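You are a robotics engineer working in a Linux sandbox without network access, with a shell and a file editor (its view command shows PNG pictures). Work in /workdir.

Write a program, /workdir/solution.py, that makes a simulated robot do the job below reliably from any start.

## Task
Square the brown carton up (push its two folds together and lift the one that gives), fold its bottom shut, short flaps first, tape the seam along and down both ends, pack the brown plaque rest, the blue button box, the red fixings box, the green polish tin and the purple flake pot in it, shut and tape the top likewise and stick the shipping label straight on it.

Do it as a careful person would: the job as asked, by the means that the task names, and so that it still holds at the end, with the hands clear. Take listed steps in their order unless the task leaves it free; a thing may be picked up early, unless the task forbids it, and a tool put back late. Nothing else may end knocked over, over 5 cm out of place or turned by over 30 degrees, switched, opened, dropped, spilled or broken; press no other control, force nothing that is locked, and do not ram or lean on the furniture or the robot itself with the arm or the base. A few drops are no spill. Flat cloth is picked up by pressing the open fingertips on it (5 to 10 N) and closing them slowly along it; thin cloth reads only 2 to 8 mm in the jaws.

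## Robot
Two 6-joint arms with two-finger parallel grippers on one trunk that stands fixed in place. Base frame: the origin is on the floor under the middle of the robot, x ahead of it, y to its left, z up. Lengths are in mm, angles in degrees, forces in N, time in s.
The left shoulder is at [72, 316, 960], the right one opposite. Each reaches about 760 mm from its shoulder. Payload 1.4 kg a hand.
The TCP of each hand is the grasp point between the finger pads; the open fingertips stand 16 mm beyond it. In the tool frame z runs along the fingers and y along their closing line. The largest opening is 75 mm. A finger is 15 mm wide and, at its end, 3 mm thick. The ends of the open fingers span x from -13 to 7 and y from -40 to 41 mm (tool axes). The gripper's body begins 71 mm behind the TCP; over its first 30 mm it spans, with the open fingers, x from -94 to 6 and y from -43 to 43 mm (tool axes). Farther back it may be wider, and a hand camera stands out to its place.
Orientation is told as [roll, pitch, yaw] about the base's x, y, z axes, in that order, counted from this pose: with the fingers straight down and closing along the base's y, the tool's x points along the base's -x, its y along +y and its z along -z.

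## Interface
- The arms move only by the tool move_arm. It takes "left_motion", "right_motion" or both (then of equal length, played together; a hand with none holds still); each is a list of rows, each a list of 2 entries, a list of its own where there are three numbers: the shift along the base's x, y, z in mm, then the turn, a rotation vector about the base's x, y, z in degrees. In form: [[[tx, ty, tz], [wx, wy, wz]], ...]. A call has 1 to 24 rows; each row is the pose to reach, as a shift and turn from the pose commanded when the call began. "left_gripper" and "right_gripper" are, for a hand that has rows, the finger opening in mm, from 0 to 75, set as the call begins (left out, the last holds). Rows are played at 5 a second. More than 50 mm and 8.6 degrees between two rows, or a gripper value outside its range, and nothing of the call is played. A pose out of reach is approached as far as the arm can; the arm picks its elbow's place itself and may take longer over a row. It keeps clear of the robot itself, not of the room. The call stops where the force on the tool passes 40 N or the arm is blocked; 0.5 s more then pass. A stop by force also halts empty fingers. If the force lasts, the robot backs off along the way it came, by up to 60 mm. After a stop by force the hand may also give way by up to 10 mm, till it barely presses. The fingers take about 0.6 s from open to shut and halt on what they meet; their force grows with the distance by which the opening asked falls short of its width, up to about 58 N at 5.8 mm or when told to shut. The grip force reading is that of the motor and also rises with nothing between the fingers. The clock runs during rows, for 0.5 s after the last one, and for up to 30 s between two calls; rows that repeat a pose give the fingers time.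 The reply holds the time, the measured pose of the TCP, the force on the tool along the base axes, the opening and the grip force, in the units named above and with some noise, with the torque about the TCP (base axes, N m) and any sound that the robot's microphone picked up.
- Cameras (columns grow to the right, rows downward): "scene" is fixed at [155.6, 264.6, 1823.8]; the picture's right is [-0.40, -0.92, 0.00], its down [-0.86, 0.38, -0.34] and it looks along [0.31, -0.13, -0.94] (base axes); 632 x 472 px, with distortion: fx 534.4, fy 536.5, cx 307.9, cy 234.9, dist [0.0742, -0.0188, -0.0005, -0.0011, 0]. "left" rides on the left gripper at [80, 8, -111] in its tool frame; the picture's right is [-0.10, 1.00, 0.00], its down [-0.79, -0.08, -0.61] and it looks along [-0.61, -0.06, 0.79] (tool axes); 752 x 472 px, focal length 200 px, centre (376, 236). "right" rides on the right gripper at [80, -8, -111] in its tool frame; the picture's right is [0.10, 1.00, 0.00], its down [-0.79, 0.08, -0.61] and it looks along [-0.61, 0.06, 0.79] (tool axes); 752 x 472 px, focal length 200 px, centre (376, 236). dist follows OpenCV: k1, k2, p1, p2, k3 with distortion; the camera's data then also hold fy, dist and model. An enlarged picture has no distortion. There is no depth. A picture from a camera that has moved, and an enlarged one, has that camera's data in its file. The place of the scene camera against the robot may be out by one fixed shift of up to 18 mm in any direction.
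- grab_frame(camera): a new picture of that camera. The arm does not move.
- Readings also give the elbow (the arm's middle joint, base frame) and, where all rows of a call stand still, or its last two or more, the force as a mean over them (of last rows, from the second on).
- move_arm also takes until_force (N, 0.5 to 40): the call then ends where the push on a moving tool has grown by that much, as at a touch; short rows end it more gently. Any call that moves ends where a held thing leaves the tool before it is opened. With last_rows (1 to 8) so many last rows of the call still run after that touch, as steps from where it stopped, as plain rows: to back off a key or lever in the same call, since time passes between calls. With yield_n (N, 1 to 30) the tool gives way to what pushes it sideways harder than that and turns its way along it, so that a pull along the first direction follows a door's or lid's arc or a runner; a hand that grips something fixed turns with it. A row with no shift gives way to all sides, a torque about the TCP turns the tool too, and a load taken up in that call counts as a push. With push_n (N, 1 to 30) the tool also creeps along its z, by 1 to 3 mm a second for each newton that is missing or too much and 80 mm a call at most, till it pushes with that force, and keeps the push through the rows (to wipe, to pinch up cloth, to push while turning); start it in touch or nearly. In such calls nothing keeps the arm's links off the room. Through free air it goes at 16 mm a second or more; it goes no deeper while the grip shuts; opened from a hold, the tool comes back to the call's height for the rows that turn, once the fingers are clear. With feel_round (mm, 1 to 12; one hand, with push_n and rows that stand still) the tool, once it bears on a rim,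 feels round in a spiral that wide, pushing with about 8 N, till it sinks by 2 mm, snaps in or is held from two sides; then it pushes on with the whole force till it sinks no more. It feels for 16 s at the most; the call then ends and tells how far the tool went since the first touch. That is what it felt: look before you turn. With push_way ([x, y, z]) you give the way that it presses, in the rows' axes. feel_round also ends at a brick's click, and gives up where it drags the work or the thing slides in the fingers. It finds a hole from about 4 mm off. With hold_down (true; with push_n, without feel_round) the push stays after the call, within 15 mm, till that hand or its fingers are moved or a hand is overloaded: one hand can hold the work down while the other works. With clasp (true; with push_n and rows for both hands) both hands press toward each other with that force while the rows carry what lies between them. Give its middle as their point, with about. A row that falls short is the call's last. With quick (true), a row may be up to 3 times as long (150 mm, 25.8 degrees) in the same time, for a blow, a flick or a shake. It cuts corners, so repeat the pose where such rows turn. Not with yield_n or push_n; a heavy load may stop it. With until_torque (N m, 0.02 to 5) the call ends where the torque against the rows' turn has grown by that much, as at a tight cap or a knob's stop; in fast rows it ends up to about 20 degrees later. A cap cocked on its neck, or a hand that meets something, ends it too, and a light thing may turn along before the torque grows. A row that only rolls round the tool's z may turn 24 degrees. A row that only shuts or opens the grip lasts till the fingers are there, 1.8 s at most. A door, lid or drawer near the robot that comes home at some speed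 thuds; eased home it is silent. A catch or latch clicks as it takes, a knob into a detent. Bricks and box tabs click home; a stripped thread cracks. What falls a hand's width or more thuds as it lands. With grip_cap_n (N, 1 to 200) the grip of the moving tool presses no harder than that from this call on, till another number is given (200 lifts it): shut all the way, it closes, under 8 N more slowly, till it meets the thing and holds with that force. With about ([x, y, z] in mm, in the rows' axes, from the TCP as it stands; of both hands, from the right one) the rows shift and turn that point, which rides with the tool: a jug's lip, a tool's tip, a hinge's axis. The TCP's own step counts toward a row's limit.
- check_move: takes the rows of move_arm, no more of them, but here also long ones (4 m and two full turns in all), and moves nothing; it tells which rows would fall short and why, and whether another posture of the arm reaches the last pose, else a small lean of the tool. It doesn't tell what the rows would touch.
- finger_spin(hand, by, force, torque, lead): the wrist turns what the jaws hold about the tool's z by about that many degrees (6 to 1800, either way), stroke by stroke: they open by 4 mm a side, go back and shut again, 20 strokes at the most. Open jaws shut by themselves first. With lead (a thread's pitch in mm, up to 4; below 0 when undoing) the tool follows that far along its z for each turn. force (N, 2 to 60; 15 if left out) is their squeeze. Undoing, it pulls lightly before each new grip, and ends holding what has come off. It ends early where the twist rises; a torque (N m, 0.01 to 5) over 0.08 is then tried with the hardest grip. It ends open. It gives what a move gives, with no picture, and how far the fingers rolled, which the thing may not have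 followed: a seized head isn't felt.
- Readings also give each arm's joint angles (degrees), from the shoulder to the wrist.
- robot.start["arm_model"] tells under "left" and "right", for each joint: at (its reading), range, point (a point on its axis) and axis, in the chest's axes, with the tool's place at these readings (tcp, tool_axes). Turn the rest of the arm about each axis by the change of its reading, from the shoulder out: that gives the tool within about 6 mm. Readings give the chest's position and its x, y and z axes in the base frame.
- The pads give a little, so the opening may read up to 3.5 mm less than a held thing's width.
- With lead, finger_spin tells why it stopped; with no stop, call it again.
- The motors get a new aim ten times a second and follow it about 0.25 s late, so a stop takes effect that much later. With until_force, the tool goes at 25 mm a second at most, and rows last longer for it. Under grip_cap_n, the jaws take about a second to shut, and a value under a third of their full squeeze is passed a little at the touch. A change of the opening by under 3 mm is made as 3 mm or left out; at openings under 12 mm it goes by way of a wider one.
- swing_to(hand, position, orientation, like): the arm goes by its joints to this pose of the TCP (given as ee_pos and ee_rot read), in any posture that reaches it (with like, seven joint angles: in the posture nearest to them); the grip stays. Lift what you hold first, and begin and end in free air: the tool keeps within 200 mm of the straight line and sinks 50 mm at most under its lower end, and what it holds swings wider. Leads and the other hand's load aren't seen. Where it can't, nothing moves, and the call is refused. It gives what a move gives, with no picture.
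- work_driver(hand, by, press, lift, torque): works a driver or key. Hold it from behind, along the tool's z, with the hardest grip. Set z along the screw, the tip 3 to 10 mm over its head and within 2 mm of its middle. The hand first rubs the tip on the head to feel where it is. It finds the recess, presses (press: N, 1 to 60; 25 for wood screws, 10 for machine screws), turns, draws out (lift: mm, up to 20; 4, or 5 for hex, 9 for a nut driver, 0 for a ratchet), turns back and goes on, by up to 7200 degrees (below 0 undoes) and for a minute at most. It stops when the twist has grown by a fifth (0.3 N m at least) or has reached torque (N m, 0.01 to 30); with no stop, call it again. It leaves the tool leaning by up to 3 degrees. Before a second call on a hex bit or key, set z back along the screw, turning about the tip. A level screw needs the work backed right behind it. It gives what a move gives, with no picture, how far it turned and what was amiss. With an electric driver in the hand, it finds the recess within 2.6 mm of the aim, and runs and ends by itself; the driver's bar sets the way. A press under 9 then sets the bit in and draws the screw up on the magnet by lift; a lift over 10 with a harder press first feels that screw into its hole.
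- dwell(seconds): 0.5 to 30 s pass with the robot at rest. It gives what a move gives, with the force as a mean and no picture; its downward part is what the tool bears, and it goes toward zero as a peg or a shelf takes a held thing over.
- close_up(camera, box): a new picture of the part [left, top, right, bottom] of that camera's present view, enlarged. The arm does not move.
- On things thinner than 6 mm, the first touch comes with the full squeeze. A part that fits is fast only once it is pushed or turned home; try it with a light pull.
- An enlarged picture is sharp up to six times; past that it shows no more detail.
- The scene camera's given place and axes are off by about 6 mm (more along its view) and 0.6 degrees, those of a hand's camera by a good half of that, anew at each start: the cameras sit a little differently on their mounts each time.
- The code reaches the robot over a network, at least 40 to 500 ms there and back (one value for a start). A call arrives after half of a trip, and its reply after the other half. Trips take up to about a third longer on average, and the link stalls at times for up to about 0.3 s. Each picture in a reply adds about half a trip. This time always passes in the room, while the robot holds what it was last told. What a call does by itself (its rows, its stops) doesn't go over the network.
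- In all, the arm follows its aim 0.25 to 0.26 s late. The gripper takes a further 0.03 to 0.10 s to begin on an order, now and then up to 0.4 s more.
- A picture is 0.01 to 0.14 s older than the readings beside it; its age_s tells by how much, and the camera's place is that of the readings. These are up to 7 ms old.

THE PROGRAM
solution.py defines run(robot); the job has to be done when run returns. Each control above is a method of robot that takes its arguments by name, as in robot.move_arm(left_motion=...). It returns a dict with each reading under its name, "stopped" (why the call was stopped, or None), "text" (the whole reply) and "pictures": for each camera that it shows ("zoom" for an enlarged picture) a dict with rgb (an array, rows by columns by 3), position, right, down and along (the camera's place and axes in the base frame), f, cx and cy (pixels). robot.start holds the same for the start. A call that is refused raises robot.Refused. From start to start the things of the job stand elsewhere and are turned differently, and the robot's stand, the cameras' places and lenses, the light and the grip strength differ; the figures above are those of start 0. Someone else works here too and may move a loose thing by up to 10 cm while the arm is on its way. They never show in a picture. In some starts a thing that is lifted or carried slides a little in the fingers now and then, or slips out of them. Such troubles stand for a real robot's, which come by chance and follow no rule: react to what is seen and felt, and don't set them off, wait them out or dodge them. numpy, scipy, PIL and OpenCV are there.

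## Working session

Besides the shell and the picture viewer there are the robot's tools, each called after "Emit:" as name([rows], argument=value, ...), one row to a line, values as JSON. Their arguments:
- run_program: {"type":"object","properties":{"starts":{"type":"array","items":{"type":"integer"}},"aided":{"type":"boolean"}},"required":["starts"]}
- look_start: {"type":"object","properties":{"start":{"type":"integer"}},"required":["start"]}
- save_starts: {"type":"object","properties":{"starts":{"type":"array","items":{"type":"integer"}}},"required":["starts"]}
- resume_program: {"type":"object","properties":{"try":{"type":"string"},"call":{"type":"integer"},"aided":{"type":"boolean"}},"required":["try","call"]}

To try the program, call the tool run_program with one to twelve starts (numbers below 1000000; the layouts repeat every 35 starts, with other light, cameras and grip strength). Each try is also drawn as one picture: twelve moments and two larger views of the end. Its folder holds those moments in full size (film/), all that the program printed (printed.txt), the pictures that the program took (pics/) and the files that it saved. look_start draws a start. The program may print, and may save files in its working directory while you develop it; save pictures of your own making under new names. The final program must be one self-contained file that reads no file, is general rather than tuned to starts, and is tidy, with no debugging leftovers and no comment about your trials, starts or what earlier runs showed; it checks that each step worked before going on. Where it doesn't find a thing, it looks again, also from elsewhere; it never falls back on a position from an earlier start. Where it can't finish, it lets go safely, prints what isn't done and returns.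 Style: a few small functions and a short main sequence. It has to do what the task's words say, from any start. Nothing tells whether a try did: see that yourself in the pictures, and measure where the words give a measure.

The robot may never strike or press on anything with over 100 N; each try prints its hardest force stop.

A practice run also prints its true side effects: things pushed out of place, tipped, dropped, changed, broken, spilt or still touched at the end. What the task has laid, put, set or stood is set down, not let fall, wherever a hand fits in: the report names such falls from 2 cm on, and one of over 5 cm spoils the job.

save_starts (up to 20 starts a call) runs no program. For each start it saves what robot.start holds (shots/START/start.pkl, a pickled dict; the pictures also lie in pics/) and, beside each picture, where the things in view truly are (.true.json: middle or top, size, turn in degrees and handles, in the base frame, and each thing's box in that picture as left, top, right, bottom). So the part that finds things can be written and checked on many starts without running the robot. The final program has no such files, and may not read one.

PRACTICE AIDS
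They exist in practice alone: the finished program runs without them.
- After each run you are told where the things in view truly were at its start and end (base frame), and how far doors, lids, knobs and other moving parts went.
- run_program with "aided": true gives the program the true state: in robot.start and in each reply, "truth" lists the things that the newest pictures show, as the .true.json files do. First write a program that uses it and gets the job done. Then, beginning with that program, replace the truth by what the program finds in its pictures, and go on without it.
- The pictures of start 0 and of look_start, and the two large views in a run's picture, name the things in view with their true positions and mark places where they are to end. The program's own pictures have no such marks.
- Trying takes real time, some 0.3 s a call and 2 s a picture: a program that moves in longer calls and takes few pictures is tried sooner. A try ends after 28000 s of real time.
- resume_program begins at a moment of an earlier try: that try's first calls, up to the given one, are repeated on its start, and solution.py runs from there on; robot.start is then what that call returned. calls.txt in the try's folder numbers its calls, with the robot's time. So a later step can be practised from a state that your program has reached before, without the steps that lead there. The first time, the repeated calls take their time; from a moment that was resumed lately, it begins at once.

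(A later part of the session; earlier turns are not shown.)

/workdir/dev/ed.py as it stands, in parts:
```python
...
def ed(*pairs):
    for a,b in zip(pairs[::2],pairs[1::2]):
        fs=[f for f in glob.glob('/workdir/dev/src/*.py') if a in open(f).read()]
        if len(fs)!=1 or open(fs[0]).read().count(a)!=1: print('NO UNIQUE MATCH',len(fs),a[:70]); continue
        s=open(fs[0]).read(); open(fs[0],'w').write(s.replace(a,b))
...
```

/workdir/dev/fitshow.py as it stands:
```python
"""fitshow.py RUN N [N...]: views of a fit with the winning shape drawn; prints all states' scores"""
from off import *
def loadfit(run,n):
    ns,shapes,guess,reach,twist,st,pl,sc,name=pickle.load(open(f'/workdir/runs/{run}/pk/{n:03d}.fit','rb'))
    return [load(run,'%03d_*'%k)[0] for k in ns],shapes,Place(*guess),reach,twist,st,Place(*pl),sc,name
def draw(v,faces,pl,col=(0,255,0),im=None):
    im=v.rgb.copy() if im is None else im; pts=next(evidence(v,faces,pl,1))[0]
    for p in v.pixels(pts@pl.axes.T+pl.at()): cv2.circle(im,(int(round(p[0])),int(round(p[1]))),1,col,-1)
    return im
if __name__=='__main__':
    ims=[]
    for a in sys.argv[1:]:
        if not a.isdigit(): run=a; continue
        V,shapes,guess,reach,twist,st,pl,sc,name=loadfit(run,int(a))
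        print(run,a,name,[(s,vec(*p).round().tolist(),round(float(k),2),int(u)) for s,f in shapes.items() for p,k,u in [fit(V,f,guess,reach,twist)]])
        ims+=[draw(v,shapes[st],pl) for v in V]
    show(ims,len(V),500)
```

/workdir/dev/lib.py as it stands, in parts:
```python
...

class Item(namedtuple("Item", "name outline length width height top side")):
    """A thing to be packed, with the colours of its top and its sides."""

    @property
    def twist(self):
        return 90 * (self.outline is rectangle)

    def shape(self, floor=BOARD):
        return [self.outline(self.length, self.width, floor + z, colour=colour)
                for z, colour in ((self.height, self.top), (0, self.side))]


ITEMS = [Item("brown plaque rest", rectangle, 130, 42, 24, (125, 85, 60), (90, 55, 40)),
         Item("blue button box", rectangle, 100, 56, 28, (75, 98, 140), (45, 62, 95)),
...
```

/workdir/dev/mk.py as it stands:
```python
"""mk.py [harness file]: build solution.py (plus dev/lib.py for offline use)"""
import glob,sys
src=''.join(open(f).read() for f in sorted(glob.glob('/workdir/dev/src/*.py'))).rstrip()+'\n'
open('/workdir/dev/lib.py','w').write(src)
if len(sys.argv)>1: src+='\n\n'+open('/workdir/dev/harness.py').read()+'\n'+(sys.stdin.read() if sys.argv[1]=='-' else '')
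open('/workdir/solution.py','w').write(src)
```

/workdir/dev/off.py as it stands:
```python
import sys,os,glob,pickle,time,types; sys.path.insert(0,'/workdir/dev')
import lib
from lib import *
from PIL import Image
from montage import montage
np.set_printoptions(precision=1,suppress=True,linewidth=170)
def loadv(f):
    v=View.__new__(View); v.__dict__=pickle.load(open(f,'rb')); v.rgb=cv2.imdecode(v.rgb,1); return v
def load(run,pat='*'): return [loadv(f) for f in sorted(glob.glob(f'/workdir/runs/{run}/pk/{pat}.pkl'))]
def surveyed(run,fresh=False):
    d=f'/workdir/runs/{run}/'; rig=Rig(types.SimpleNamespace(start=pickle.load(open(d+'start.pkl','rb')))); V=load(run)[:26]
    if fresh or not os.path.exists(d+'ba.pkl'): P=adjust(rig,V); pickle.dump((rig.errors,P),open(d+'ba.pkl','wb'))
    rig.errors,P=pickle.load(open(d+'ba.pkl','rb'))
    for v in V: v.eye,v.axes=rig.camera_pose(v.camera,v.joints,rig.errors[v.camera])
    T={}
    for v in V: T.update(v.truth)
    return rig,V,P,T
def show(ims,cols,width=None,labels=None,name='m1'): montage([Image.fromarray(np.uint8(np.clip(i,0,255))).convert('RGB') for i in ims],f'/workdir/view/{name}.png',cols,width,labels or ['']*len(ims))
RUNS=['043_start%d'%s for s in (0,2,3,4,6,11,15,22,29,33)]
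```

```bash
cd /workdir; cat dev/src/1_core.py
```

```text
"""Erects, tapes, packs and labels a carton with two light arms.

Units are mm, degrees and N. Places are in the base frame, with heights counted from the table top.
"""
from collections import namedtuple
from contextlib import contextmanager, suppress
from functools import cached_property

import cv2
import numpy as np
from scipy.optimize import least_squares
from scipy.sparse import coo_matrix
from scipy.sparse.csgraph import connected_components
from scipy.spatial.transform import Rotation

X, Y, Z = np.eye(3)
ZERO = np.zeros(3)
SIDE = {"left": 1, "right": -1}
CAMERAS = ("scene", *SIDE)
DOWN = np.diag([-1.0, 1.0, -1.0])
TIP, TIP_EDGE = 16 * Z, 16 * Z + 7 * X
MOST_ROWS = 24


class Failed(Exception):
    """A step did not work."""


class Stopped(Failed):
    """An arm ran into something."""


# ---------------------------------------------------------------- geometry

def vec(*values):
    return np.array(values, float)


def unit(v):
    return v / np.linalg.norm(v, axis=-1, keepdims=True)


def cos(angle):
    return np.cos(np.radians(angle))


def sin(angle):
    return np.sin(np.radians(angle))


def turn(rotation_vector):
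    return Rotation.from_rotvec(rotation_vector, degrees=True).as_matrix()


def turn_of(matrix):
    return Rotation.from_matrix(matrix).as_rotvec(degrees=True)


def wrap(angle, period=360):
    return (angle + period / 2) % period - period / 2


class Place(namedtuple("Place", "x y yaw")):
    """Where a thing stands on the table."""

    @property
    def axes(self):
        return turn(self.yaw * Z)

    def at(self, x=0, y=0, z=0):
        return vec(self.x, self.y, 0) + self.axes @ vec(x, y, z)

    def moved(self, x=0, y=0, yaw=0):
        return Place(*self.at(x, y)[:2], self.yaw + yaw)

    def aim(self, point, axes, force=ZERO, at=TIP):
        return Aim(self.at(*point), self.axes @ axes, self.axes @ force, at)

    def near(self, other, distance, angle=180):
        return np.linalg.norm(self.at() - other.at()) <= distance and abs(wrap(self.yaw - other.yaw)) <= angle


# ---------------------------------------------------------------- arm model

WRIST_TO_TCP = vec(44, 0, 166.3)
SHOULDER, UPPER_ARM, FOREARM, WRIST, ELBOW_BEND = 20, 264, 252.25, 74, 13.765
JOINT_LOW, JOINT_HIGH = vec(-146, -86, 25, -86, 5, -116), vec(171, 116, 173, 86, 175, 116)
JOINT_ROOM = vec(2, 2, 19, 3, 4, 3), vec(2, 2, 2, 3, 4, 3)
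JOINT_STIFFNESS = vec(110, 110, 110, 17, 17, 14) * np.radians(1000)


class Aim(namedtuple("Aim", "point axes force at", defaults=(ZERO, TIP))):
    """The tool's point `at` is to be at `point` and to push there with `force`."""

    def shifted(self, shift):
        return self._replace(point=self.point + shift)


Load = namedtuple("Load", "home width weight middle", defaults=(0, ZERO))


def pointing(yaw=0, tilt=0, lean=0):
    """Tool axes: the fingers tilt from straight down toward `yaw`, and lean to the left of that."""
    return turn(yaw * Z) @ turn(lean * X) @ turn(-tilt * Y) @ DOWN


def chain(hand, q):
    """TCP, tool axes, and a point and the direction of each joint's axis."""
    s = SIDE[hand]
    out = vec(cos(q[0]), -s * sin(q[0]), 0)
    across = vec(-out[1], out[0], 0)
    pitch = q[1] + q[2] + q[3]
    links = [vec(60, 300 * s, 960), SHOULDER * out]
    for length, angle in ((UPPER_ARM, q[1]), (FOREARM, q[1] + q[2] - ELBOW_BEND), (WRIST, pitch), (0, 0)):
        links.append(length * (out * sin(angle) + Z * cos(angle)))
    points = np.cumsum(links, axis=0)
    normal, ahead = out * cos(pitch) - Z * sin(pitch), out * sin(pitch) + Z * cos(pitch)
    z = ahead * sin(q[4]) - s * across * cos(q[4])
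    y = across * sin(q[4]) + s * ahead * cos(q[4])
    c, r = cos(q[5]), -s * sin(q[5])
    tool = np.column_stack([c * normal + r * y, c * y - r * normal, z])
    return points[-1] + tool @ WRIST_TO_TCP, tool, points, np.array([-s * Z, across, across, across, -s * normal, -s * z])


def forward(hand, q):
    return chain(hand, q)[:2]


def inverse(hand, tcp, tool):
    s = SIDE[hand]
    wrist = tcp - tool @ WRIST_TO_TCP - vec(60, 300 * s, 960)
    azimuth = np.degrees(np.arctan2(wrist[1], wrist[0]))
    pitch, lean, roll = Rotation.from_matrix(turn(-azimuth * Z) @ tool).as_euler("YXZ", degrees=True)
    pitch = wrap(pitch - 150) + 150
    out, up = np.hypot(*wrist[:2]) - SHOULDER - WRIST * sin(pitch), wrist[2] - WRIST * cos(pitch)
    elbow = (out ** 2 + up ** 2 - UPPER_ARM ** 2 - FOREARM ** 2) / (2 * UPPER_ARM * FOREARM)
    elbow = np.degrees(np.arccos(np.clip(elbow, -1, 1)))
    lift = np.degrees(np.arctan2(out, up) - np.arctan2(FOREARM * sin(elbow), UPPER_ARM + FOREARM * cos(elbow)))
    elbow += ELBOW_BEND
    return vec(-s * azimuth, lift, elbow, pitch - lift - elbow, 90 - s * lean, -s * roll)


def torques(hand, q, force, at):
    tcp, tool, points, directions = chain(hand, q)
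    return (np.cross(tcp + tool @ at - points, force) * directions).sum(1)


def sag(hand, q):
    """Play and bending of the joints under the hand's weight."""
    lever = torques(hand, q, -Z, vec(-44, 0, -130))
    return vec(0, 0, 0, .2, .3, 0) * np.tanh(lever / 15) + vec(0, .3, .2, 0, 0, 0) * lever / 300


# ---------------------------------------------------------------- cameras

class View:
    """A picture with its camera's data."""
    joints, opening = None, 0

    def __init__(self, camera, picture):
        self.camera, self.rgb = camera, np.asarray(picture["rgb"], np.uint8)
        self.focal = vec(picture["f"], picture.get("fy", picture["f"]))
        self.centre = vec(picture["cx"], picture["cy"]) - .5
        self.lens = vec(*picture.get("dist", [0] * 5))
        self.size = vec(*self.rgb.shape[1::-1])
        self.eye = vec(*picture["position"])
        self.axes = Rotation.from_matrix(np.column_stack([picture[k] for k in ("right", "down", "along")])).as_matrix()

    def pixels(self, points):
        d = (points - self.eye) @ self.axes
        depth = np.maximum(d[..., 2], 1e-3)
        x, y = d[..., 0] / depth, d[..., 1] / depth
        if self.lens.any():
            k1, k2, p1, p2, k3 = self.lens
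            r = np.minimum(x * x + y * y, 1.5)
            gain = 1 + r * (k1 + r * (k2 + r * k3))
            x, y = x * gain + 2 * p1 * x * y + p2 * (r + 2 * x * x), y * gain + 2 * p2 * x * y + p1 * (r + 2 * y * y)
        return np.clip(np.stack([x, y], -1) * self.focal + self.centre, -1e4, 1e4).astype(np.float32)

    @cached_property
    def edges(self):
        """Direction (as a doubled angle) and local distinctness of edges."""
        tones = blurred(np.sqrt(np.float32(self.rgb)), 1)
        down, right = np.gradient(tones - .6 * tones.mean(2, keepdims=True), axis=(0, 1))
        energy = (right ** 2 + down ** 2).sum(2)
        field = np.dstack([(right ** 2 - down ** 2).sum(2), 2 * (right * down).sum(2)])
        return field / (blurred(energy, 3) + 4 * np.median(energy) + 1e-4)[..., None]

    def blank(self, points):
        """Greys out the part of the picture that a thing with these corners takes up."""
        self.rgb = cv2.fillConvexPoly(self.rgb.copy(), cv2.convexHull(np.int32(self.pixels(points))), (128, 128, 128))

    def shows(self, pixels):
        """Which pixels lie in the picture and are not hidden by the camera's own hand."""
        u, v = pixels[..., 0], pixels[..., 1]
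        shown = (u >= 1) & (v >= 1) & (u <= self.size[0] - 2) & (v <= self.size[1] - 2)
        if self.camera in SIDE:
            x, y = (u - self.centre[0]) / self.focal[0], (v - self.centre[1]) / self.focal[1]
            shown &= (y < -.15) | (abs(x) > .17 + self.opening / 290 + .7 * y)
        return shown


def blurred(image, sigma):
    return cv2.GaussianBlur(image, (0, 0), max(sigma, .7))


def sample(image, pixels):
    return cv2.remap(image, pixels, None, cv2.INTER_LINEAR, borderMode=cv2.BORDER_REPLICATE)


# ---------------------------------------------------------------- the robot, with its errors taken out

class Rig:
    def __init__(self, robot):
        self.robot, self.reply, self.heard = robot, robot.start, ""
        self.table = 740 * Z
        self.errors = {"left": np.zeros(12), "right": np.zeros(12), "scene": np.zeros(6)}
        self.load = {}
        self.wide = {camera: View(camera, picture) for camera, picture in robot.start["pictures"].items()}
        self.mount = {}
        for hand in SIDE:
            tcp, tool = self.read_pose(hand)
            self.mount[hand] = tool.T @ (self.wide[hand].eye - tcp), tool.T @ self.wide[hand].axes
        self.joints, self.sent, self.aim, self.adrift = {}, {}, {}, set()
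        self.take_over()

    def call(self, control, **arguments):
        try:
            reply = getattr(self.robot, control)(**arguments)
        except self.robot.Refused as refusal:
            raise Stopped(f"{control} was refused: {refusal}")
        if "left_ee_pos" in reply:
            self.reply = reply
        self.heard += " ".join(line for line in reply.get("text", "").split("\n") if "heard" in line)
        return reply

    def read_pose(self, hand):
        tool = Rotation.from_euler("xyz", self.reply[hand + "_ee_rot"], degrees=True).as_matrix() @ DOWN
        return vec(*self.reply[hand + "_ee_pos"]), tool

    def read_joints(self, hand):
        return np.delete(self.reply[hand + "_joint angles"], 2)

    def width(self, hand):
        return self.reply[hand + "_width"]

    def holds(self, hand):
        return hand in self.load and abs(self.width(hand) - self.load[hand].width) < 7

    def true_pose(self, hand, q):
        tcp, tool = forward(hand, q + self.errors[hand][:6] + sag(hand, q))
        return tcp - self.table, tool

    def where(self, hand, at=TIP):
        tcp, tool = self.true_pose(hand, self.read_joints(hand))
        return tcp + tool @ at

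    def span(self):
        return np.linalg.norm(self.where("left") - self.where("right"))

    def posture(self, hand, q):
        tcp, tool = self.true_pose(hand, q)
        return Aim(tcp + tool @ TIP, tool)

    def take_over(self):
        """Goes on from where the arms are."""
        for hand in SIDE:
            self.joints[hand], self.sent[hand] = self.read_joints(hand), self.read_pose(hand)
            self.aim[hand] = self.posture(hand, self.joints[hand])
            self.adrift.add(hand)

    def room(self, hand, aim):
        """How far the joints stay from their limits at this aim."""
        q = inverse(hand, aim.point + self.table - aim.axes @ aim.at, aim.axes) - self.errors[hand][:6]
        return min((q - JOINT_LOW - JOINT_ROOM[0]).min(), (JOINT_HIGH - JOINT_ROOM[1] - q).min())

    def solve(self, hand, aim):
        """The joint command for an aim. Out of reach, the tool leans and the point is kept."""
        point, offset = aim.point + self.table, self.errors[hand][:6]
        low, high = JOINT_LOW + JOINT_ROOM[0] + offset, JOINT_HIGH - JOINT_ROOM[1] + offset

        def miss(q):
            tcp, tool = forward(hand, q)
            return np.r_[tcp + tool @ aim.at - point, .3 * turn_of(tool @ aim.axes.T)]

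        q = inverse(hand, point - aim.axes @ aim.at, aim.axes)
        if (q < low).any() or (q > high).any():
            q = least_squares(miss, np.clip(q, low + 1, high - 1), bounds=(low, high), ftol=1e-4).x
        torque = torques(hand, q, aim.force, aim.at)
        if self.holds(hand):
            torque += torques(hand, q, self.load[hand].weight * Z, self.load[hand].middle)
        return np.clip(q - offset - sag(hand, q) + torque / JOINT_STIFFNESS, JOINT_LOW, JOINT_HIGH)

    def play(self, paths, grip=None, rest=0, **options):
        """Runs through lists of joint commands, of one length for both hands."""
        rows = {hand: [] for hand in paths}
        for goals in zip(*paths.values()):
            count = 1
            while True:
                leg = {hand: [forward(hand, q) for q in np.linspace(self.joints[hand], goal, count + 1)]
                       for hand, goal in zip(paths, goals)}
                longest = max(stride(a, b, 44, 8) for poses in leg.values() for a, b in zip(poses, poses[1:]))
                if longest <= 1:
                    break
                count = int(np.ceil(count * longest))
            for hand, goal in zip(paths, goals):
                rows[hand] += leg[hand][1:]
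                self.joints[hand] = goal
        rows = {hand: poses + poses[-1:] * rest for hand, poses in rows.items()}
        for first in range(0, max(map(len, rows.values())), MOST_ROWS):
            arguments = dict(options)
            for hand in rows:
                (tcp, tool), part = self.sent[hand], rows[hand][first:first + MOST_ROWS]
                arguments[hand + "_motion"] = [[(p - tcp).tolist(), turn_of(r @ tool.T).tolist()] for p, r in part]
                if grip is not None and first == 0:
                    arguments[hand + "_gripper"] = float(grip)
                self.sent[hand] = part[-1]
            self.check(self.call("move_arm", **arguments))

    def check(self, reply):
        if reply["stopped"] or "out of reach" in reply["text"] and not self.adrift:
            self.take_over()
            raise Stopped(reply["stopped"] or "a pose is out of reach")

    def move(self, left=(), right=(), step=40, **options):
        """Moves along straight lines through each hand's aims, by at most `step` a row."""
        ways = {hand: way for hand, way in zip(SIDE, (left, right)) if way}
        paths = {hand: [] for hand in ways}
        for i in range(max(map(len, ways.values()))):
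            legs = {}
            for hand, way in ways.items():
                old, new = self.aim[hand], way[min(i, len(way) - 1)]
                legs[hand] = old.shifted(old.axes @ (new.at - old.at)), new
                self.aim[hand] = new
            count = max(1, int(np.ceil(max(stride(*leg, step, 7) for leg in legs.values()))))
            for hand, leg in legs.items():
                paths[hand] += [self.solve(hand, between(*leg, (k + 1) / count)) for k in range(count)]
        self.play(paths, **options)

    def both(self, aim, stages, **options):
        """Moves both hands through aim(hand, *stage)."""
        self.move(*([aim(hand, *stage) for stage in stages] for hand in SIDE), **options)

    def swing(self, grip=None, rest=0, **aims):
        """Goes through free air by the joints."""
        self.aim.update(aims)
        self.play({hand: [self.solve(hand, aim)] for hand, aim in aims.items()}, grip, rest)
        for hand in sorted(self.adrift.intersection(aims)):
            self.settle(hand)

    def grip(self, hand, opening, force=200):
        self.load.pop(hand, None)
        self.move(**{hand: [self.aim[hand]]}, grip=min(opening, 75), grip_cap_n=force, rest=4)

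    def take(self, hand, load, force=200):
        """Shuts the fingers and tells whether they hold the load."""
        self.grip(hand, 0, force)
        self.load[hand] = load
        return self.holds(hand)

    def put_back(self, hand):
        """Sets down what the hand holds, along an arc that lays it level if its heavy end has sunk."""
        if self.holds(hand):
            home, width, _, middle = self.load[hand]
            way = [home.shifted(up * Z + share * home.axes @ middle) for up, share in ((200, .7), (110, .55), (60, .2), (25, .05), (2, 0))]
            self.swing(**{hand: way[0]})
            self.move(**{hand: way[1:]}, step=12)
            del self.load[hand]
            self.move(**{hand: [home]}, rest=1)
            self.grip(hand, width + 33)
            self.move(**{hand: [home.shifted(170 * Z)]})

    def wait(self, seconds):
        self.call("dwell", seconds=seconds)

    def shifted(self, hand, *shifts):
        return [self.aim[hand].shifted(shift)._replace(force=ZERO) for shift in shifts]

    def settle(self, hand):
        """After a stop, makes the commanded pose known again by an absolute move on the spot."""
        self.adrift.remove(hand)
        tcp, tool = self.sent[hand] = forward(hand, self.joints[hand])
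        angles = Rotation.from_matrix(tool @ DOWN).as_euler("xyz", degrees=True)
        self.check(self.call("swing_to", hand=hand, position=tcp.tolist(), orientation=angles.tolist(),
                             like=np.insert(self.joints[hand], 2, 0).tolist()))

    @contextmanager
    def backing_off(self):
        """Where an arm is stopped, both hands draw back, so that the step can be tried again."""
        try:
            yield
        except Stopped as stop:
            print(f"Backing off: {stop}")
            self.draw_back()

    def draw_back(self):
        for hand in SIDE:
            back, up = -50 * self.aim[hand].axes[:, 2], max(200 - self.aim[hand].point[2], 100 * self.holds(hand))
            self.move(**{hand: self.shifted(hand, back, back + up * Z)})

    def camera_pose(self, camera, q, errors):
        if camera == "scene":
            return self.wide[camera].eye + errors[:3] - self.table, turn(errors[3:]) @ self.wide[camera].axes
        tcp, tool = forward(camera, q + errors[:6] + sag(camera, q))
        eye, frame = self.mount[camera]
        return tcp + tool @ (eye + errors[6:9]) - self.table, tool @ turn(errors[9:]) @ frame

    def look(self, camera, points=None):
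        """A new picture, enlarged to the part that holds these points."""
        q = self.read_joints(camera) if camera in SIDE else None
        eye, frame = self.camera_pose(camera, q, self.errors[camera])
        if points is None:
            view = View(camera, self.call("grab_frame", camera=camera)["pictures"][camera])
        else:
            wide, d = self.wide[camera], (points - eye) @ frame
            pixels = np.clip(d[:, :2] / np.maximum(d[:, 2:], 1) * wide.focal + wide.centre, 0, wide.size)
            half = wide.size * np.clip((np.ptp(pixels, axis=0) / wide.size).max(), 1 / 6, .98) / 2
            middle = np.clip((pixels.min(0) + pixels.max(0)) / 2, half, wide.size - half)
            box = np.r_[middle - half, middle + half].astype(int).tolist()
            view = View(camera, self.call("close_up", camera=camera, box=box)["pictures"]["zoom"])
        view.eye, view.axes, view.joints, view.opening = eye, frame, q, self.reply.get(camera + "_width", 0)
        return view


def stride(a, b, distance, angle):
    return max(np.linalg.norm(b[0] - a[0]) / distance, np.linalg.norm(turn_of(b[1] @ a[1].T)) / angle)


def between(a, b, share):
    return Aim(a.point + share * (b.point - a.point), turn(share * turn_of(b.axes @ a.axes.T)) @ a.axes,
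               a.force + share * (b.force - a.force), b.at)
```

```bash
cd /workdir; ls dev; cat dev/ib.py; cat dev/harness.py 2>/dev/null | head -220
```

```text
__pycache__
ba.py
c1.py
c2.py
c3.py
c4.py
c5.py
c6.py
cal_0.pkl
cal_29.pkl
cal_7.pkl
design.py
dry.py
ed.py
fitshow.py
g1.py
g10.py
g11.py
g12.py
g2.py
g3.py
g4.py
g5.py
g6.py
g7.py
g8.py
g9.py
gun.py
harness.py
ib.py
k0.py
kin.py
lay.py
lib.py
mk.py
montage.py
moved.py
off.py
p1.py
p2.py
sh.py
src
src_bak_066
src_bak_070
src_bak_072
t.py
t1.py
t10.py
t2.py
t3.py
t4.py
t5.py
t6.py
t7.py
t8.py
t9.py
tabs.py
v1.py
v2.py
v3.py
v4.py
vb.py
vis.py
vs.py
vx.py
wall.py
xlib.py
"""item fit benchmark on saved hand-camera views; truth brought into the run's frame by a rigid fit of the bench's first findings"""
from fitshow import *
from multiprocessing import Pool
import collections,lay
def frame(run):
    f=sorted(glob.glob(f'/workdir/runs/{run}/state_*.pkl'),key=lambda f:int(f.split('_')[-1][:-4]))[0]
    d,b,items,reply=pickle.load(open(f,'rb')); T=lay.truth(int(run.split('start')[1])%35)
    A=np.array([T[i.name]['centre'][:2] for i in ITEMS]+[T['shipping label']['centre'][:2]]); B=np.array([p[:2] for p in items]+[b['label'][:2]])
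    a,c=A@(1,1j),B@(1,1j); r=((c-c.mean())*(a-a.mean()).conj()).sum(); r/=abs(r); return r,c.mean()-r*a.mean(),abs((a-a.mean())*r+c.mean()-c)
def cases():
    out=[]
    for d in sorted(glob.glob('/workdir/runs/*')):
        run=d.split('/')[-1]
        if int(run[:3])<60 or not glob.glob(d+'/state_*'): continue
        try: r,t,res=frame(run)
        except Exception as e: continue
        if res.max()>6: print(run,'bench residual',res); continue
        for f in sorted(glob.glob(d+'/pk/*.fit')):
            ns,shapes,guess,reach,twist,st,pl,sc,name=pickle.load(open(f,'rb')); n=ns[-1]
            if name not in [i.name for i in ITEMS] or reach>120: continue
            g=glob.glob(f'{d}/pk/{n:03d}_left.pkl')
            if not g: continue
            x=pickle.load(open(g[0],'rb'))['truth'].get(name)
            if x and x['tilt']<3: p=r*(x['centre'][0]+1j*x['centre'][1])+t; out.append((run,n,name,guess,(p.real,p.imag,x['yaw']+np.angle(r,deg=True)),x['centre'][2]))
    return out
def one(c):
    run,n,name,guess,true,z=c; item=[i for i in lib.ITEMS if i.name==name][0]; V=load(run,'%03d_*'%n)
    p,s,u=lib.fit(V,item.shape(15*(z-item.height/2>747)),Place(*guess),115,item.twist); return p.x-true[0],p.y-true[1],wrap(p.yaw-true[2],180)*(item.twist>0),s
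def main(names=''):
    f='/tmp/icases.pkl'
    if not os.path.exists(f): pickle.dump(cases(),open(f,'wb'))
    C=[c for c in pickle.load(open(f,'rb')) if names in c[2]]; cv2.setNumThreads(1); R=np.array(Pool(2).map(one,C,1))
    for i in ITEMS:
        k=[j for j,c in enumerate(C) if c[2]==i.name]
        if not k: continue
        e=np.hypot(*R[k,:2].T); print('%-18s n%d med %.1f score min %.2f med %.2f yaw %.0f bad:'%(i.name,len(k),np.median(e),R[k,3].min(),np.median(R[k,3]),abs(R[k,2]).max()),' '.join('%s:%d=%.0f'%(C[j][0][1:3]+'_'+C[j][0][9:],C[j][1],x) for j,x in zip(k,e) if x>6))
if __name__=='__main__': main(*sys.argv[1:])
import sys,os,pickle,time,traceback,copy
np.set_printoptions(precision=1,suppress=True,linewidth=170)
sys.stdout=open('log.txt','w',buffering=1)
H=dict(n=0,truth={},fresh={},t0=time.time(),seen={})
_call=Rig.call; _look=Rig.look; _best=best_fit; _glimpse=glimpse
def call(s,c,**k):
    H['n']+=1; r=_call(s,c,**k); H['t']=s.reply.get('time',0)
    notes=[l[:170] for l in r.get('text','').split('\n') if not l.startswith(('left_','right_','time','chest')) and 'joints allow' not in l and 'stops so far' not in l] if c not in('grab_frame','close_up') else []
    if notes: print('  NOTE',H['n'],notes)
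    if c in('move_arm','dwell'): print('    .',H['n'],'t%.0f'%H['t'],[f.name+':%d'%f.lineno for f in traceback.extract_stack() if f.name not in('call','play','move','both','swing','grip','wait','roll','take')][-1],*['%s %s e%s F%s w%.0f'%(h[0],s.where(h,s.aim[h].at).round().astype(int),(s.where(h,s.aim[h].at)-s.aim[h].point).round().astype(int),np.round(s.reply[h+'_wrist_force']).astype(int),s.width(h)) for h in SIDE if h+'_motion' in k])
    if r.get('truth') and c in('grab_frame','close_up'): H['fresh']={x['name'].replace('brown carton ','').replace('brown carton','carton'):x for x in r['truth']}; H['truth'].update(H['fresh']); H['seen'].update(H['fresh'])
    if c=='move_arm' and H.get('film'): snap(s)
    if c=='move_arm' and H.get('gun') and 'right' in s.load: print('  GUN',s.look('right').n)
    return r
def cart(T):
    out=''
    for a,b in (('left wall','right wall'),('carton','back wall')):
        if a in T and b in T: out=' true %s'%((vec(*T[a]['centre'])+T[b]['centre'])/2).astype(int)
    if 'carton' in T: out+=' yaw %d tilt %d'%(T['carton']['yaw'],T['carton']['tilt'])
    return out+' '+' '.join('%s%d'%(''.join(w[0] for w in n.split()[:2]),x['now']) for n,x in sorted(T.items()) if 'now' in x and n not in('left wall','back wall') and (abs(x['now'])>=1 or 'wall' in n))
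def snap(rig,cam=None,at=None,r=None):
    f=H.get('film') or (0,(430,0,80),260,'scene',()); c=vec(*(at if at is not None else f[1])); r=r or f[2]
    v=rig.look(cam or f[3],c+r*vec(X,-X,Y,-Y)*(.75,1,0)); T=v.truth
    print('   snap',v.n,cart(T),*['| %s %s y%d t%d'%(n[:10],vec(*x['centre']).astype(int),x.get('yaw',0),x.get('tilt',0)) for n,x in T.items() if any(w in n for w in f[4]) and 'centre' in x]); return v
def film(n,at=(430,0,80),r=260,cam='scene',names=()):
    global MOST_ROWS
    MOST_ROWS=n or 24; H['film']=n and (n,at,r,cam,names)
def look(s,cam,points=None):
    v=_look(s,cam,points); v.n=H['n']; v.truth=H['fresh']; os.makedirs('pk',exist_ok=True)
    d=dict(v.__dict__); d['rgb']=cv2.imencode('.png',d['rgb'])[1]; pickle.dump(d,open('pk/%03d_%s.pkl'%(H['n'],cam),'wb')); return v
def glimpse(rig,*a,**k):
    L=sys._getframe(1).f_locals; H['name']=L.get('name','label'); H['seen']={}; return _glimpse(rig,*a,**k)
def best_fit(views,shapes,guess,reach,twist):
    t=time.process_time(); R=_best(views,shapes,guess,reach,twist); r=(R[0],*R[1]); T=H['seen']; out=''
    pickle.dump(([v.n for v in views],shapes,tuple(guess),reach,twist,r[0],tuple(r[1]),r[2],H['name']),open('pk/%03d.fit'%H['n'],'wb'))
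    if H['name']=='carton' and T: out=cart(T)
    else: out=''.join(' true %s yaw %s tilt %s'%(x.get('centre'),x.get('yaw'),x.get('tilt')) for n,x in T.items() if H['name'] in n and 'feeder' not in n)
    print('SEE',H['n'],'t%.0f'%H['t'],H['name'],r[0],vec(*r[1]),'off',vec(*r[1])-guess,'s%.2f cpu%.0f'%(r[2],time.process_time()-t)+out); return R
Rig.call=call; Rig.look=look
def keep(rig,bench,label):
    H['rb']=rig,bench
    d={k:v for k,v in rig.__dict__.items() if k not in('robot','reply','wide')}; d['aim']={h:tuple(a) for h,a in rig.aim.items()}; d['wide']={c:v.__dict__ for c,v in rig.wide.items()}
    d['load']={h:(tuple(l[0]),)+tuple(l[1:]) for h,l in rig.load.items()}; d['obstacles']=getattr(bench,'obstacles',None); b={k:tuple(v) for k,v in bench.__dict__.items() if isinstance(v,Place)}
    pickle.dump((d,b,[tuple(p) for p in bench.items.values()],{k:v for k,v in rig.reply.items() if k!='pictures'}),open('state_%d.pkl'%H['n'],'wb')); print('==',H['n'],'t%.0f'%H['t'],'real %.0f'%(time.time()-H['t0']),label)
def resumed(robot,run,n):
    d,b,items,reply=pickle.load(open(f'/workdir/runs/{run}/state_{n}.pkl','rb')); rig=Rig.__new__(Rig); rig.__dict__=d; rig.robot=robot; rig.reply=reply; H['n']=n; H['t']=reply['time']
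    rig.aim={h:Aim(*a) for h,a in d['aim'].items()}; rig.load={h:Load(Aim(*l[0]),*l[1:]) for h,l in d['load'].items() if len(l)==4}
    for c,x in list(d['wide'].items()): rig.wide[c]=View.__new__(View); rig.wide[c].__dict__=x
    bench=Bench.__new__(Bench); bench.__dict__={k:Place(*v) for k,v in b.items()}; bench.items={i:Place(*p) for i,p in zip(ITEMS,items)}; bench.obstacles=d.pop('obstacles',None); bench.__dict__.setdefault('packing',bench.spot); H['rb']=rig,bench; return rig,bench
def kept(f):
    def g(rig,bench,*a,**k): keep(rig,bench,f.__name__); return f(rig,bench,*a,**k)
    return g
for _n in 'turn_over bring fold_short_flaps fold_long_flaps take_gun take_item'.split(): globals()[_n]=kept(globals()[_n])
STEPS=[(a,kept(f)) for a,f in STEPS]
def rest_of(rig,bench,first,last=99):
    for _,f in STEPS[first:last]: f(rig,bench)
_let_go=let_go
def let_go(rig):
    print('EXC failed',['%s:%d'%(f.name,f.lineno) for f in traceback.extract_tb(sys.exc_info()[2])][-7:])
    if 'rb' in H: keep(*H['rb'],'failed')
    _let_go(rig)
main=run
def run(robot):
    try: main(robot)
    except BaseException as e: print('EXC',repr(e)[:300],['%s:%d'%(f.name,f.lineno) for f in traceback.extract_tb(e.__traceback__)][-7:])
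    if 'rb' in H: keep(*H['rb'],'end')

_ho=handle_outline; _it=is_taped
def handle_outline(rig):
    m=_ho(rig); print('  HANDLE',H['n'],m.sum(),'%.2f'%((m^H.get('m',m)).sum()/H.get('m',m).sum()),H['fresh'].get('red tape gun',{}).get('tilt')); H['m']=m; return m
def is_taped(*a): r=_it(*a); print('  TAPED',H['n'],r); return r
def midway(robot,run,state,n):
    rig,bench=resumed(robot,run,state); rig.reply=robot.start; H['n']=n; rig.take_over(); return rig,bench
```

```bash
cd /workdir; grep -h "NOTE" runs/07*/log.txt | sed 's/NOTE [0-9]* //' | sed 's/[0-9.-]\+/N/g' | sort | uniq -c | sort -rn | cut -c1-220 | head -20; cat S L G; cat dev/src/2_calib.py | grep -n "def stand_back" -A22; grep -n "def watching" -A8 dev/src/2_calib.py
```

```text
    112   ['heard: rip, rip']
     85   ['heard: rip, rip, rip']
     68   ['heard: rip']
     42   ['heard: rip, snap']
     27   ['heard: snap']
     20   ['heard: snap, rip, snap']
     20   ['heard: rip, snap, rip']
     16   ['heard: rip, rip, snap, rip']
      5   ['hardest press of base, trunk or arm so far: N N']
      4   ['the left forearm leant on something, up to N N']
      4   ['heard: rip, rip, rip, rip']
      3   ['stopped in row N (right hand): the held thing left the tool; the commanded pose is now the measured one']
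      3   ['stopped in row N (right hand): the force on the tool passed its limit at N N (the readings are from after the stop); the commanded pose is now the measured one']
      3   ['stopped in row N (left hand): the force on the tool passed its limit at N N (the readings are from after the stop); the commanded pose is now the measured one']
      3   ["right hand out of reach, approached as far as the arm can: row N (row N: the arm would meet the robot's body; short by N mm and N degrees)"]
      2   ['left hand out of reach, approached as far as the arm can: row N (row N: joint N at its end (N is at the shoulder); short by N mm and N degrees)']
      2   ['heard: thud', 'stopped in row N (right hand): the held thing left the tool; the commanded pose is now the measured one']
      1   ['the left forearm leant on something, up to N N', 'stopped in row N (left hand): the arm was blocked (hand on something outside); the commanded pose is now the measured one']
      1   ['the left forearm leant on something, up to N N', 'hardest press of base, trunk or arm so far: N N', 'stopped in row N (left hand): the force on the tool passed its limit at N N (the readings are from after th
      1   ['stopped in row N (left hand): the held thing left the tool; the commanded pose is now the measured one']
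#!/bin/bash
# summary of last batch
cd /workdir; ./L 'EXC|stopped in|reach|thud|== .*end' | grep -v '^Backing' | sed 's/ (the readings are from after the stop)//; s/; the commanded pose is now the measured one//g; s/the force on the tool passed its limit at//g; s/'"'"'g:[0-9]*'"'"', //g' | cut -c1-230
#!/bin/bash
# ./L [grep pattern]: logs of the last run
n=$(ls /workdir/runs | tail -1 | cut -c1-3)
for d in $(ls -dv /workdir/runs/${n}_*); do echo "## $(basename $d)"; grep -E "${1:-.}" $d/log.txt; done; date +%T
#!/bin/bash
# G run first last : log lines for calls first..last
awk -v a=$2 -v b=$3 '{n=($1=="."||$1=="SEE"||$1=="NOTE"||$1=="=="||$1=="HANDLE"||$1=="TAPED"||$1=="snap")?$2:last; last=n; if(n>=a&&n<=b) print}' runs/$1/log.txt | sed 's/  */ /g; s/\[ /[/g' | cut -c1-${4:-190}
137:def stand_back(rig, y=0):
138-    rig.swing(rest=1, **{hand: watching(hand, y) for hand in SIDE})
139-
140-
133:def watching(hand, y=0):
134-    return Aim(vec(330, y + 270 * SIDE[hand], 370), pointing(-52 * SIDE[hand], 43))
135-
136-
137-def stand_back(rig, y=0):
138-    rig.swing(rest=1, **{hand: watching(hand, y) for hand in SIDE})
139-
140-
```

```bash
cd /workdir; for f in runs/0[4-7]*/log.txt; do grep -H -A1 "held thing left" $f | grep -v NOTE | grep -v '^--' | sed 's/runs\///; s/log.txt//' | cut -c1-150; done; echo; grep -H "leant on" runs/07*/log.txt | cut -c1-160; grep -H -A1 "leant on" runs/07*/log.txt | grep -v NOTE | cut -c1-170
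```

```text
057_start15/-    . 255 t638 put_item:1108 l [562 391 232] e[1 0 2] F[-3 -1 -1] w22
057_start15/:EXC Stopped('stopped in row 6 (left hand): the held thing left the tool; the commanded pose is now the measured one') ['run:1168', 'g:121
057_start15/-== 255 t638 real 765 end
059_start33/-    . 239 t551 put_item:1121 l [479 437 189] e[  2   1 -51] F[ 1  1 -1] w25
059_start33/:Backing off: stopped in row 5 (left hand): the held thing left the tool; the commanded pose is now the measured one
059_start33/-    . 240 t553 draw_back:348 l [465 460 239] e[2 2 0] F[-2 -2 -1] w0
059_start33/-    . 321 t734 put_item:1121 l [529 533 237] e[ 1  1 -3] F[-2 -1 -2] w25
059_start33/:Backing off: stopped in row 6 (left hand): the held thing left the tool; the commanded pose is now the measured one
059_start33/-    . 322 t735 draw_back:348 l [522 529 276] e[ 2  0 -2] F[5 2 2] w0
070_start11/-    . 142 t311 take_gun:1049 r [ 551 -315  226] e[  8   0 -18] F[-4 -1 -2] w0
070_start11/:Backing off: stopped in row 8 (right hand): the held thing left the tool; the commanded pose is now the measured one
070_start11/-    . 144 t312 draw_back:394 l [461 -32 267] e[ 12 -18  40] F[ 1  0 -2] w0
070_start13/-    . 533 t1037 take_gun:1049 r [ 398 -350  248] e[8 0 4] F[0 0 0] w0
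070_start13/:Backing off: stopped in row 8 (right hand): the held thing left the tool; the commanded pose is now the measured one
070_start13/-    . 535 t1039 draw_back:394 l [447 -33 266] e[ 15 -17  39] F[ 1  0 -1] w0
070_start2/-    . 150 t311 put_back:360 r [ 346 -344  265] e[49 39 21] F[2 0 2] w0
070_start3/-    . 251 t584 put_item:1212 l [515 120 243] e[113 218   5] F[-1  0  0] w31
070_start3/:Backing off: stopped in row 6 (left hand): the held thing left the tool; the commanded pose is now the measured one
070_start3/-    . 252 t586 draw_back:394 l [497 135 276] e[ 2 -2  0] F[4 0 1] w7
070_start3/-    . 364 t845 run_tape:1073 l [401   2 102] e[-26  -2  -7] F[-1  0  2] w0 r [394 -63  83] e[ 85   8 -10] F[0 0 0] w0
070_start3/:Backing off: stopped in row 9 (right hand): the held thing left the tool; the commanded pose is now the measured one
072_start12/-    . 407 t987 put_back:367 r [ 423 -367  109] e[25  1 63] F[1 0 0] w0
072_start12/:Giving up: stopped in row 14 (right hand): the held thing left the tool; the commanded pose is now the measured one. Not done: shut and t
072_start12/-EXC failed ['g:1414', 'shut_top:1147', 'shut_and_tape:1133', 'put_back:367', 'move:338', 'play:318', 'check:323']
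072_start20/-    . 131 t308 run_tape:1094 r [ 618 -360  249] e[  28 -132   14] F[ 0  1 -1] w0
072_start20/:Backing off: stopped in row 6 (right hand): the held thing left the tool; the commanded pose is now the measured one
072_start20/-    . 132 t309 draw_back:399 l [434 -19 222] e[ 4 -1 -3] F[ 1 -1  0] w0
072_start6/-    . 365 t863 put_item:1250 l [623 275 124] e[   1   -1 -118] F[0 0 1] w30
072_start6/:Backing off: stopped in row 3 (left hand): the held thing left the tool; the commanded pose is now the measured one
072_start6/-    . 366 t865 draw_back:399 l [612 268 245] e[ 5  0 -1] F[ 0  0 -2] w0

runs/070_start10/log.txt:  NOTE 284 ['the left forearm leant on something, up to 4 N']
runs/070_start10/log.txt:  NOTE 285 ['the left forearm leant on something, up to 4 N']
runs/070_start2/log.txt:  NOTE 138 ['the left forearm leant on something, up to 19 N']
runs/070_start2/log.txt:  NOTE 140 ['the left forearm leant on something, up to 29 N', 'stopped in row 7 (left hand): the arm was blocked (hand on something out
runs/070_start2/log.txt:  NOTE 142 ['the left forearm leant on something, up to 29 N']
runs/070_start2/log.txt:  NOTE 144 ['the left forearm leant on something, up to 33 N', 'hardest press of base, trunk or arm so far: 32 N', 'stopped in row 2 (le
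runs/070_start10/log.txt-    . 284 t601 put_item:1215 l [466 110  27] e[ 5 -1  5] F[-3  3  2] w51
runs/070_start10/log.txt-    . 285 t603 put_item:1216 l [449 106 247] e[ 8 -4  0] F[-3  2 -1] w51
--
runs/070_start2/log.txt-    . 138 t301 run_tape:1071 l [437 -62 183] e[ 0 -8 -9] F[  1 -10   6] w0 r [545 -60 195] e[ 49 -24  -7] F[18  8  6] w24
--
runs/070_start2/log.txt-    . 140 t303 run_tape:1072 l [404 -26 210] e[-23 -28  18] F[-5 -4 -3] w0
--
runs/070_start2/log.txt-    . 142 t304 draw_back:394 l [395   6 231] e[ -4 -10  -7] F[  1 -25 -25] w0
--
runs/070_start2/log.txt-    . 144 t305 draw_back:394 r [551 -63 202] e[  54   22 -109] F[ 0 -3  2] w22
```

```bash
cd /workdir/dev; cat ed.py; export OMP_NUM_THREADS=1; rm -f /tmp/icases.pkl; python mk.py; time python ib.py
```

```text
import glob,sys
def ed(*pairs):
    for a,b in zip(pairs[::2],pairs[1::2]):
        fs=[f for f in glob.glob('/workdir/dev/src/*.py') if a in open(f).read()]
        if len(fs)!=1 or open(fs[0]).read().count(a)!=1: print('NO UNIQUE MATCH',len(fs),a[:70]); continue
        s=open(fs[0]).read(); open(fs[0],'w').write(s.replace(a,b))
def cut(f,a,b,new):
    f=glob.glob('/workdir/dev/src/'+f+'*')[0]; s=open(f).read(); i=s.index(a); j=s.index(b,i) if b else len(s); open(f,'w').write(s[:i]+new+s[j:])
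064_start11 bench residual [18.3  2.1  1.3  1.6  3.1 11.7]
065_start11 bench residual [18.3  2.1  1.3  1.6  3.1 11.7]
066_start11 bench residual [17.9  2.1  1.   1.5  2.9 12.2]
066_start14 bench residual [13.6  1.3  4.5  3.1  1.7  3.1]
066_start19 bench residual [ 1.8 11.9  2.6  2.3  2.4  8. ]
066_start7 bench residual [2.1 6.2 1.2 0.2 0.6 6.4]
069_start19 bench residual [ 1.8 11.9  2.6  2.3  2.4  8. ]
070_start11 bench residual [18.   2.7  1.2  1.3  3.1 10.7]
070_start14 bench residual [13.7  1.3  3.9  3.   2.1  3.6]
070_start19 bench residual [ 0.8 12.   2.4  2.8  2.4  7.9]
070_start7 bench residual [2.1 5.7 1.3 0.4 0.7 6.8]
072_start12 bench residual [ 9.2  2.3 28.2  6.5  4.1 11.1]
072_start15 bench residual [21.7  4.5  5.3  2.6  3.9  5.7]
072_start6 bench residual [1.7 1.8 2.8 1.6 0.6 7.1]
brown plaque rest  n27 med 7.0 score min 1.16 med 1.80 yaw 1 bad: 70_10:276=7 70_13:246=10 72_13:243=16 72_13:250=17 72_13:257=22 72_13:264=24 72_13:271=25 72_13:278=26 72_13:285=23 72_13:292=23 72_13:299=26 72_13:306=27 72_17:236=9 72_9:192=9
blue button box    n25 med 2.5 score min 0.83 med 2.07 yaw 88 bad: 63_9:268=93 70_1:235=113 70_10:292=42 70_10:295=12 70_10:298=14
red fixings box    n30 med 3.1 score min 0.93 med 2.06 yaw 5 bad: 63_9:246=179 70_10:314=37 70_10:317=10 70_10:320=12
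green polish tin   n15 med 2.3 score min 1.38 med 1.68 yaw 0 bad: 70_10:235=37 70_10:238=10
purple flake pot   n18 med 2.8 score min 1.67 med 2.04 yaw 0 bad: 70_10:254=46 70_10:257=10 70_10:260=12
real	0m22.624s
user	0m42.699s
sys	0m0.871s
```

```bash
cd /workdir/dev; export OMP_NUM_THREADS=1; python - <<'E'
from ed import *
ed('''class Item(namedtuple("Item", "name outline length width height top side")):
    """A thing to be packed, with the colours of its top and its sides."""
''','''class Item(namedtuple("Item", "name outline length width height top side slots", defaults=((),))):
    """A thing to be packed, with the colours of its top and its sides and the widths of slots along its top."""
''','''        return [self.outline(self.length, self.width, floor + z, colour=colour)
                for z, colour in ((self.height, self.top), (0, self.side))]
''','''        faces = [(self.width, self.height, self.top), (self.width, 0, self.side)] + [(slot, self.height, None) for slot in self.slots]
        return [self.outline(self.length, width, floor + z, colour=colour) for width, z, colour in faces]
''','(125, 85, 60), (90, 55, 40))','(125, 85, 60), (90, 55, 40), (11,))')
E
python mk.py; python ib.py plaque; cat fitshow.py; ls ../runs/072_start12/pk | head -30
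```

```text
brown plaque rest  n27 med 3.2 score min 1.16 med 2.15 yaw 1 bad: 70_10:276=7 72_13:250=25 72_13:257=26 72_13:264=25 72_13:271=25 72_13:278=27 72_13:285=26 72_13:292=25 72_13:299=26 72_13:306=27
"""fitshow.py RUN N [N...]: views of a fit with the winning shape drawn; prints all states' scores"""
from off import *
def loadfit(run,n):
    ns,shapes,guess,reach,twist,st,pl,sc,name=pickle.load(open(f'/workdir/runs/{run}/pk/{n:03d}.fit','rb'))
    return [load(run,'%03d_*'%k)[0] for k in ns],shapes,Place(*guess),reach,twist,st,Place(*pl),sc,name
def draw(v,faces,pl,col=(0,255,0),im=None):
    im=v.rgb.copy() if im is None else im; pts=next(evidence(v,faces,pl,1))[0]
    for p in v.pixels(pts@pl.axes.T+pl.at()): cv2.circle(im,(int(round(p[0])),int(round(p[1]))),1,col,-1)
    return im
if __name__=='__main__':
    ims=[]
    for a in sys.argv[1:]:
        if not a.isdigit(): run=a; continue
        V,shapes,guess,reach,twist,st,pl,sc,name=loadfit(run,int(a))
        print(run,a,name,[(s,vec(*p).round().tolist(),round(float(k),2),int(u)) for s,f in shapes.items() for p,k,u in [fit(V,f,guess,reach,twist)]])
        ims+=[draw(v,shapes[st],pl) for v in V]
    show(ims,len(V),500)
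004_left.pkl
005_right.pkl
007_left.pkl
008_right.pkl
010_left.pkl
011_right.pkl
013_left.pkl
014_right.pkl
016_left.pkl
017_right.pkl
019_left.pkl
020_right.pkl
023_left.pkl
024_right.pkl
026_left.pkl
027_right.pkl
029_left.pkl
030_right.pkl
032_left.pkl
033_right.pkl
035_left.pkl
036_right.pkl
037_scene.pkl
038_scene.pkl
039_scene.pkl
040_scene.pkl
042_scene.pkl
043_left.pkl
044.fit
044_right.pkl
```

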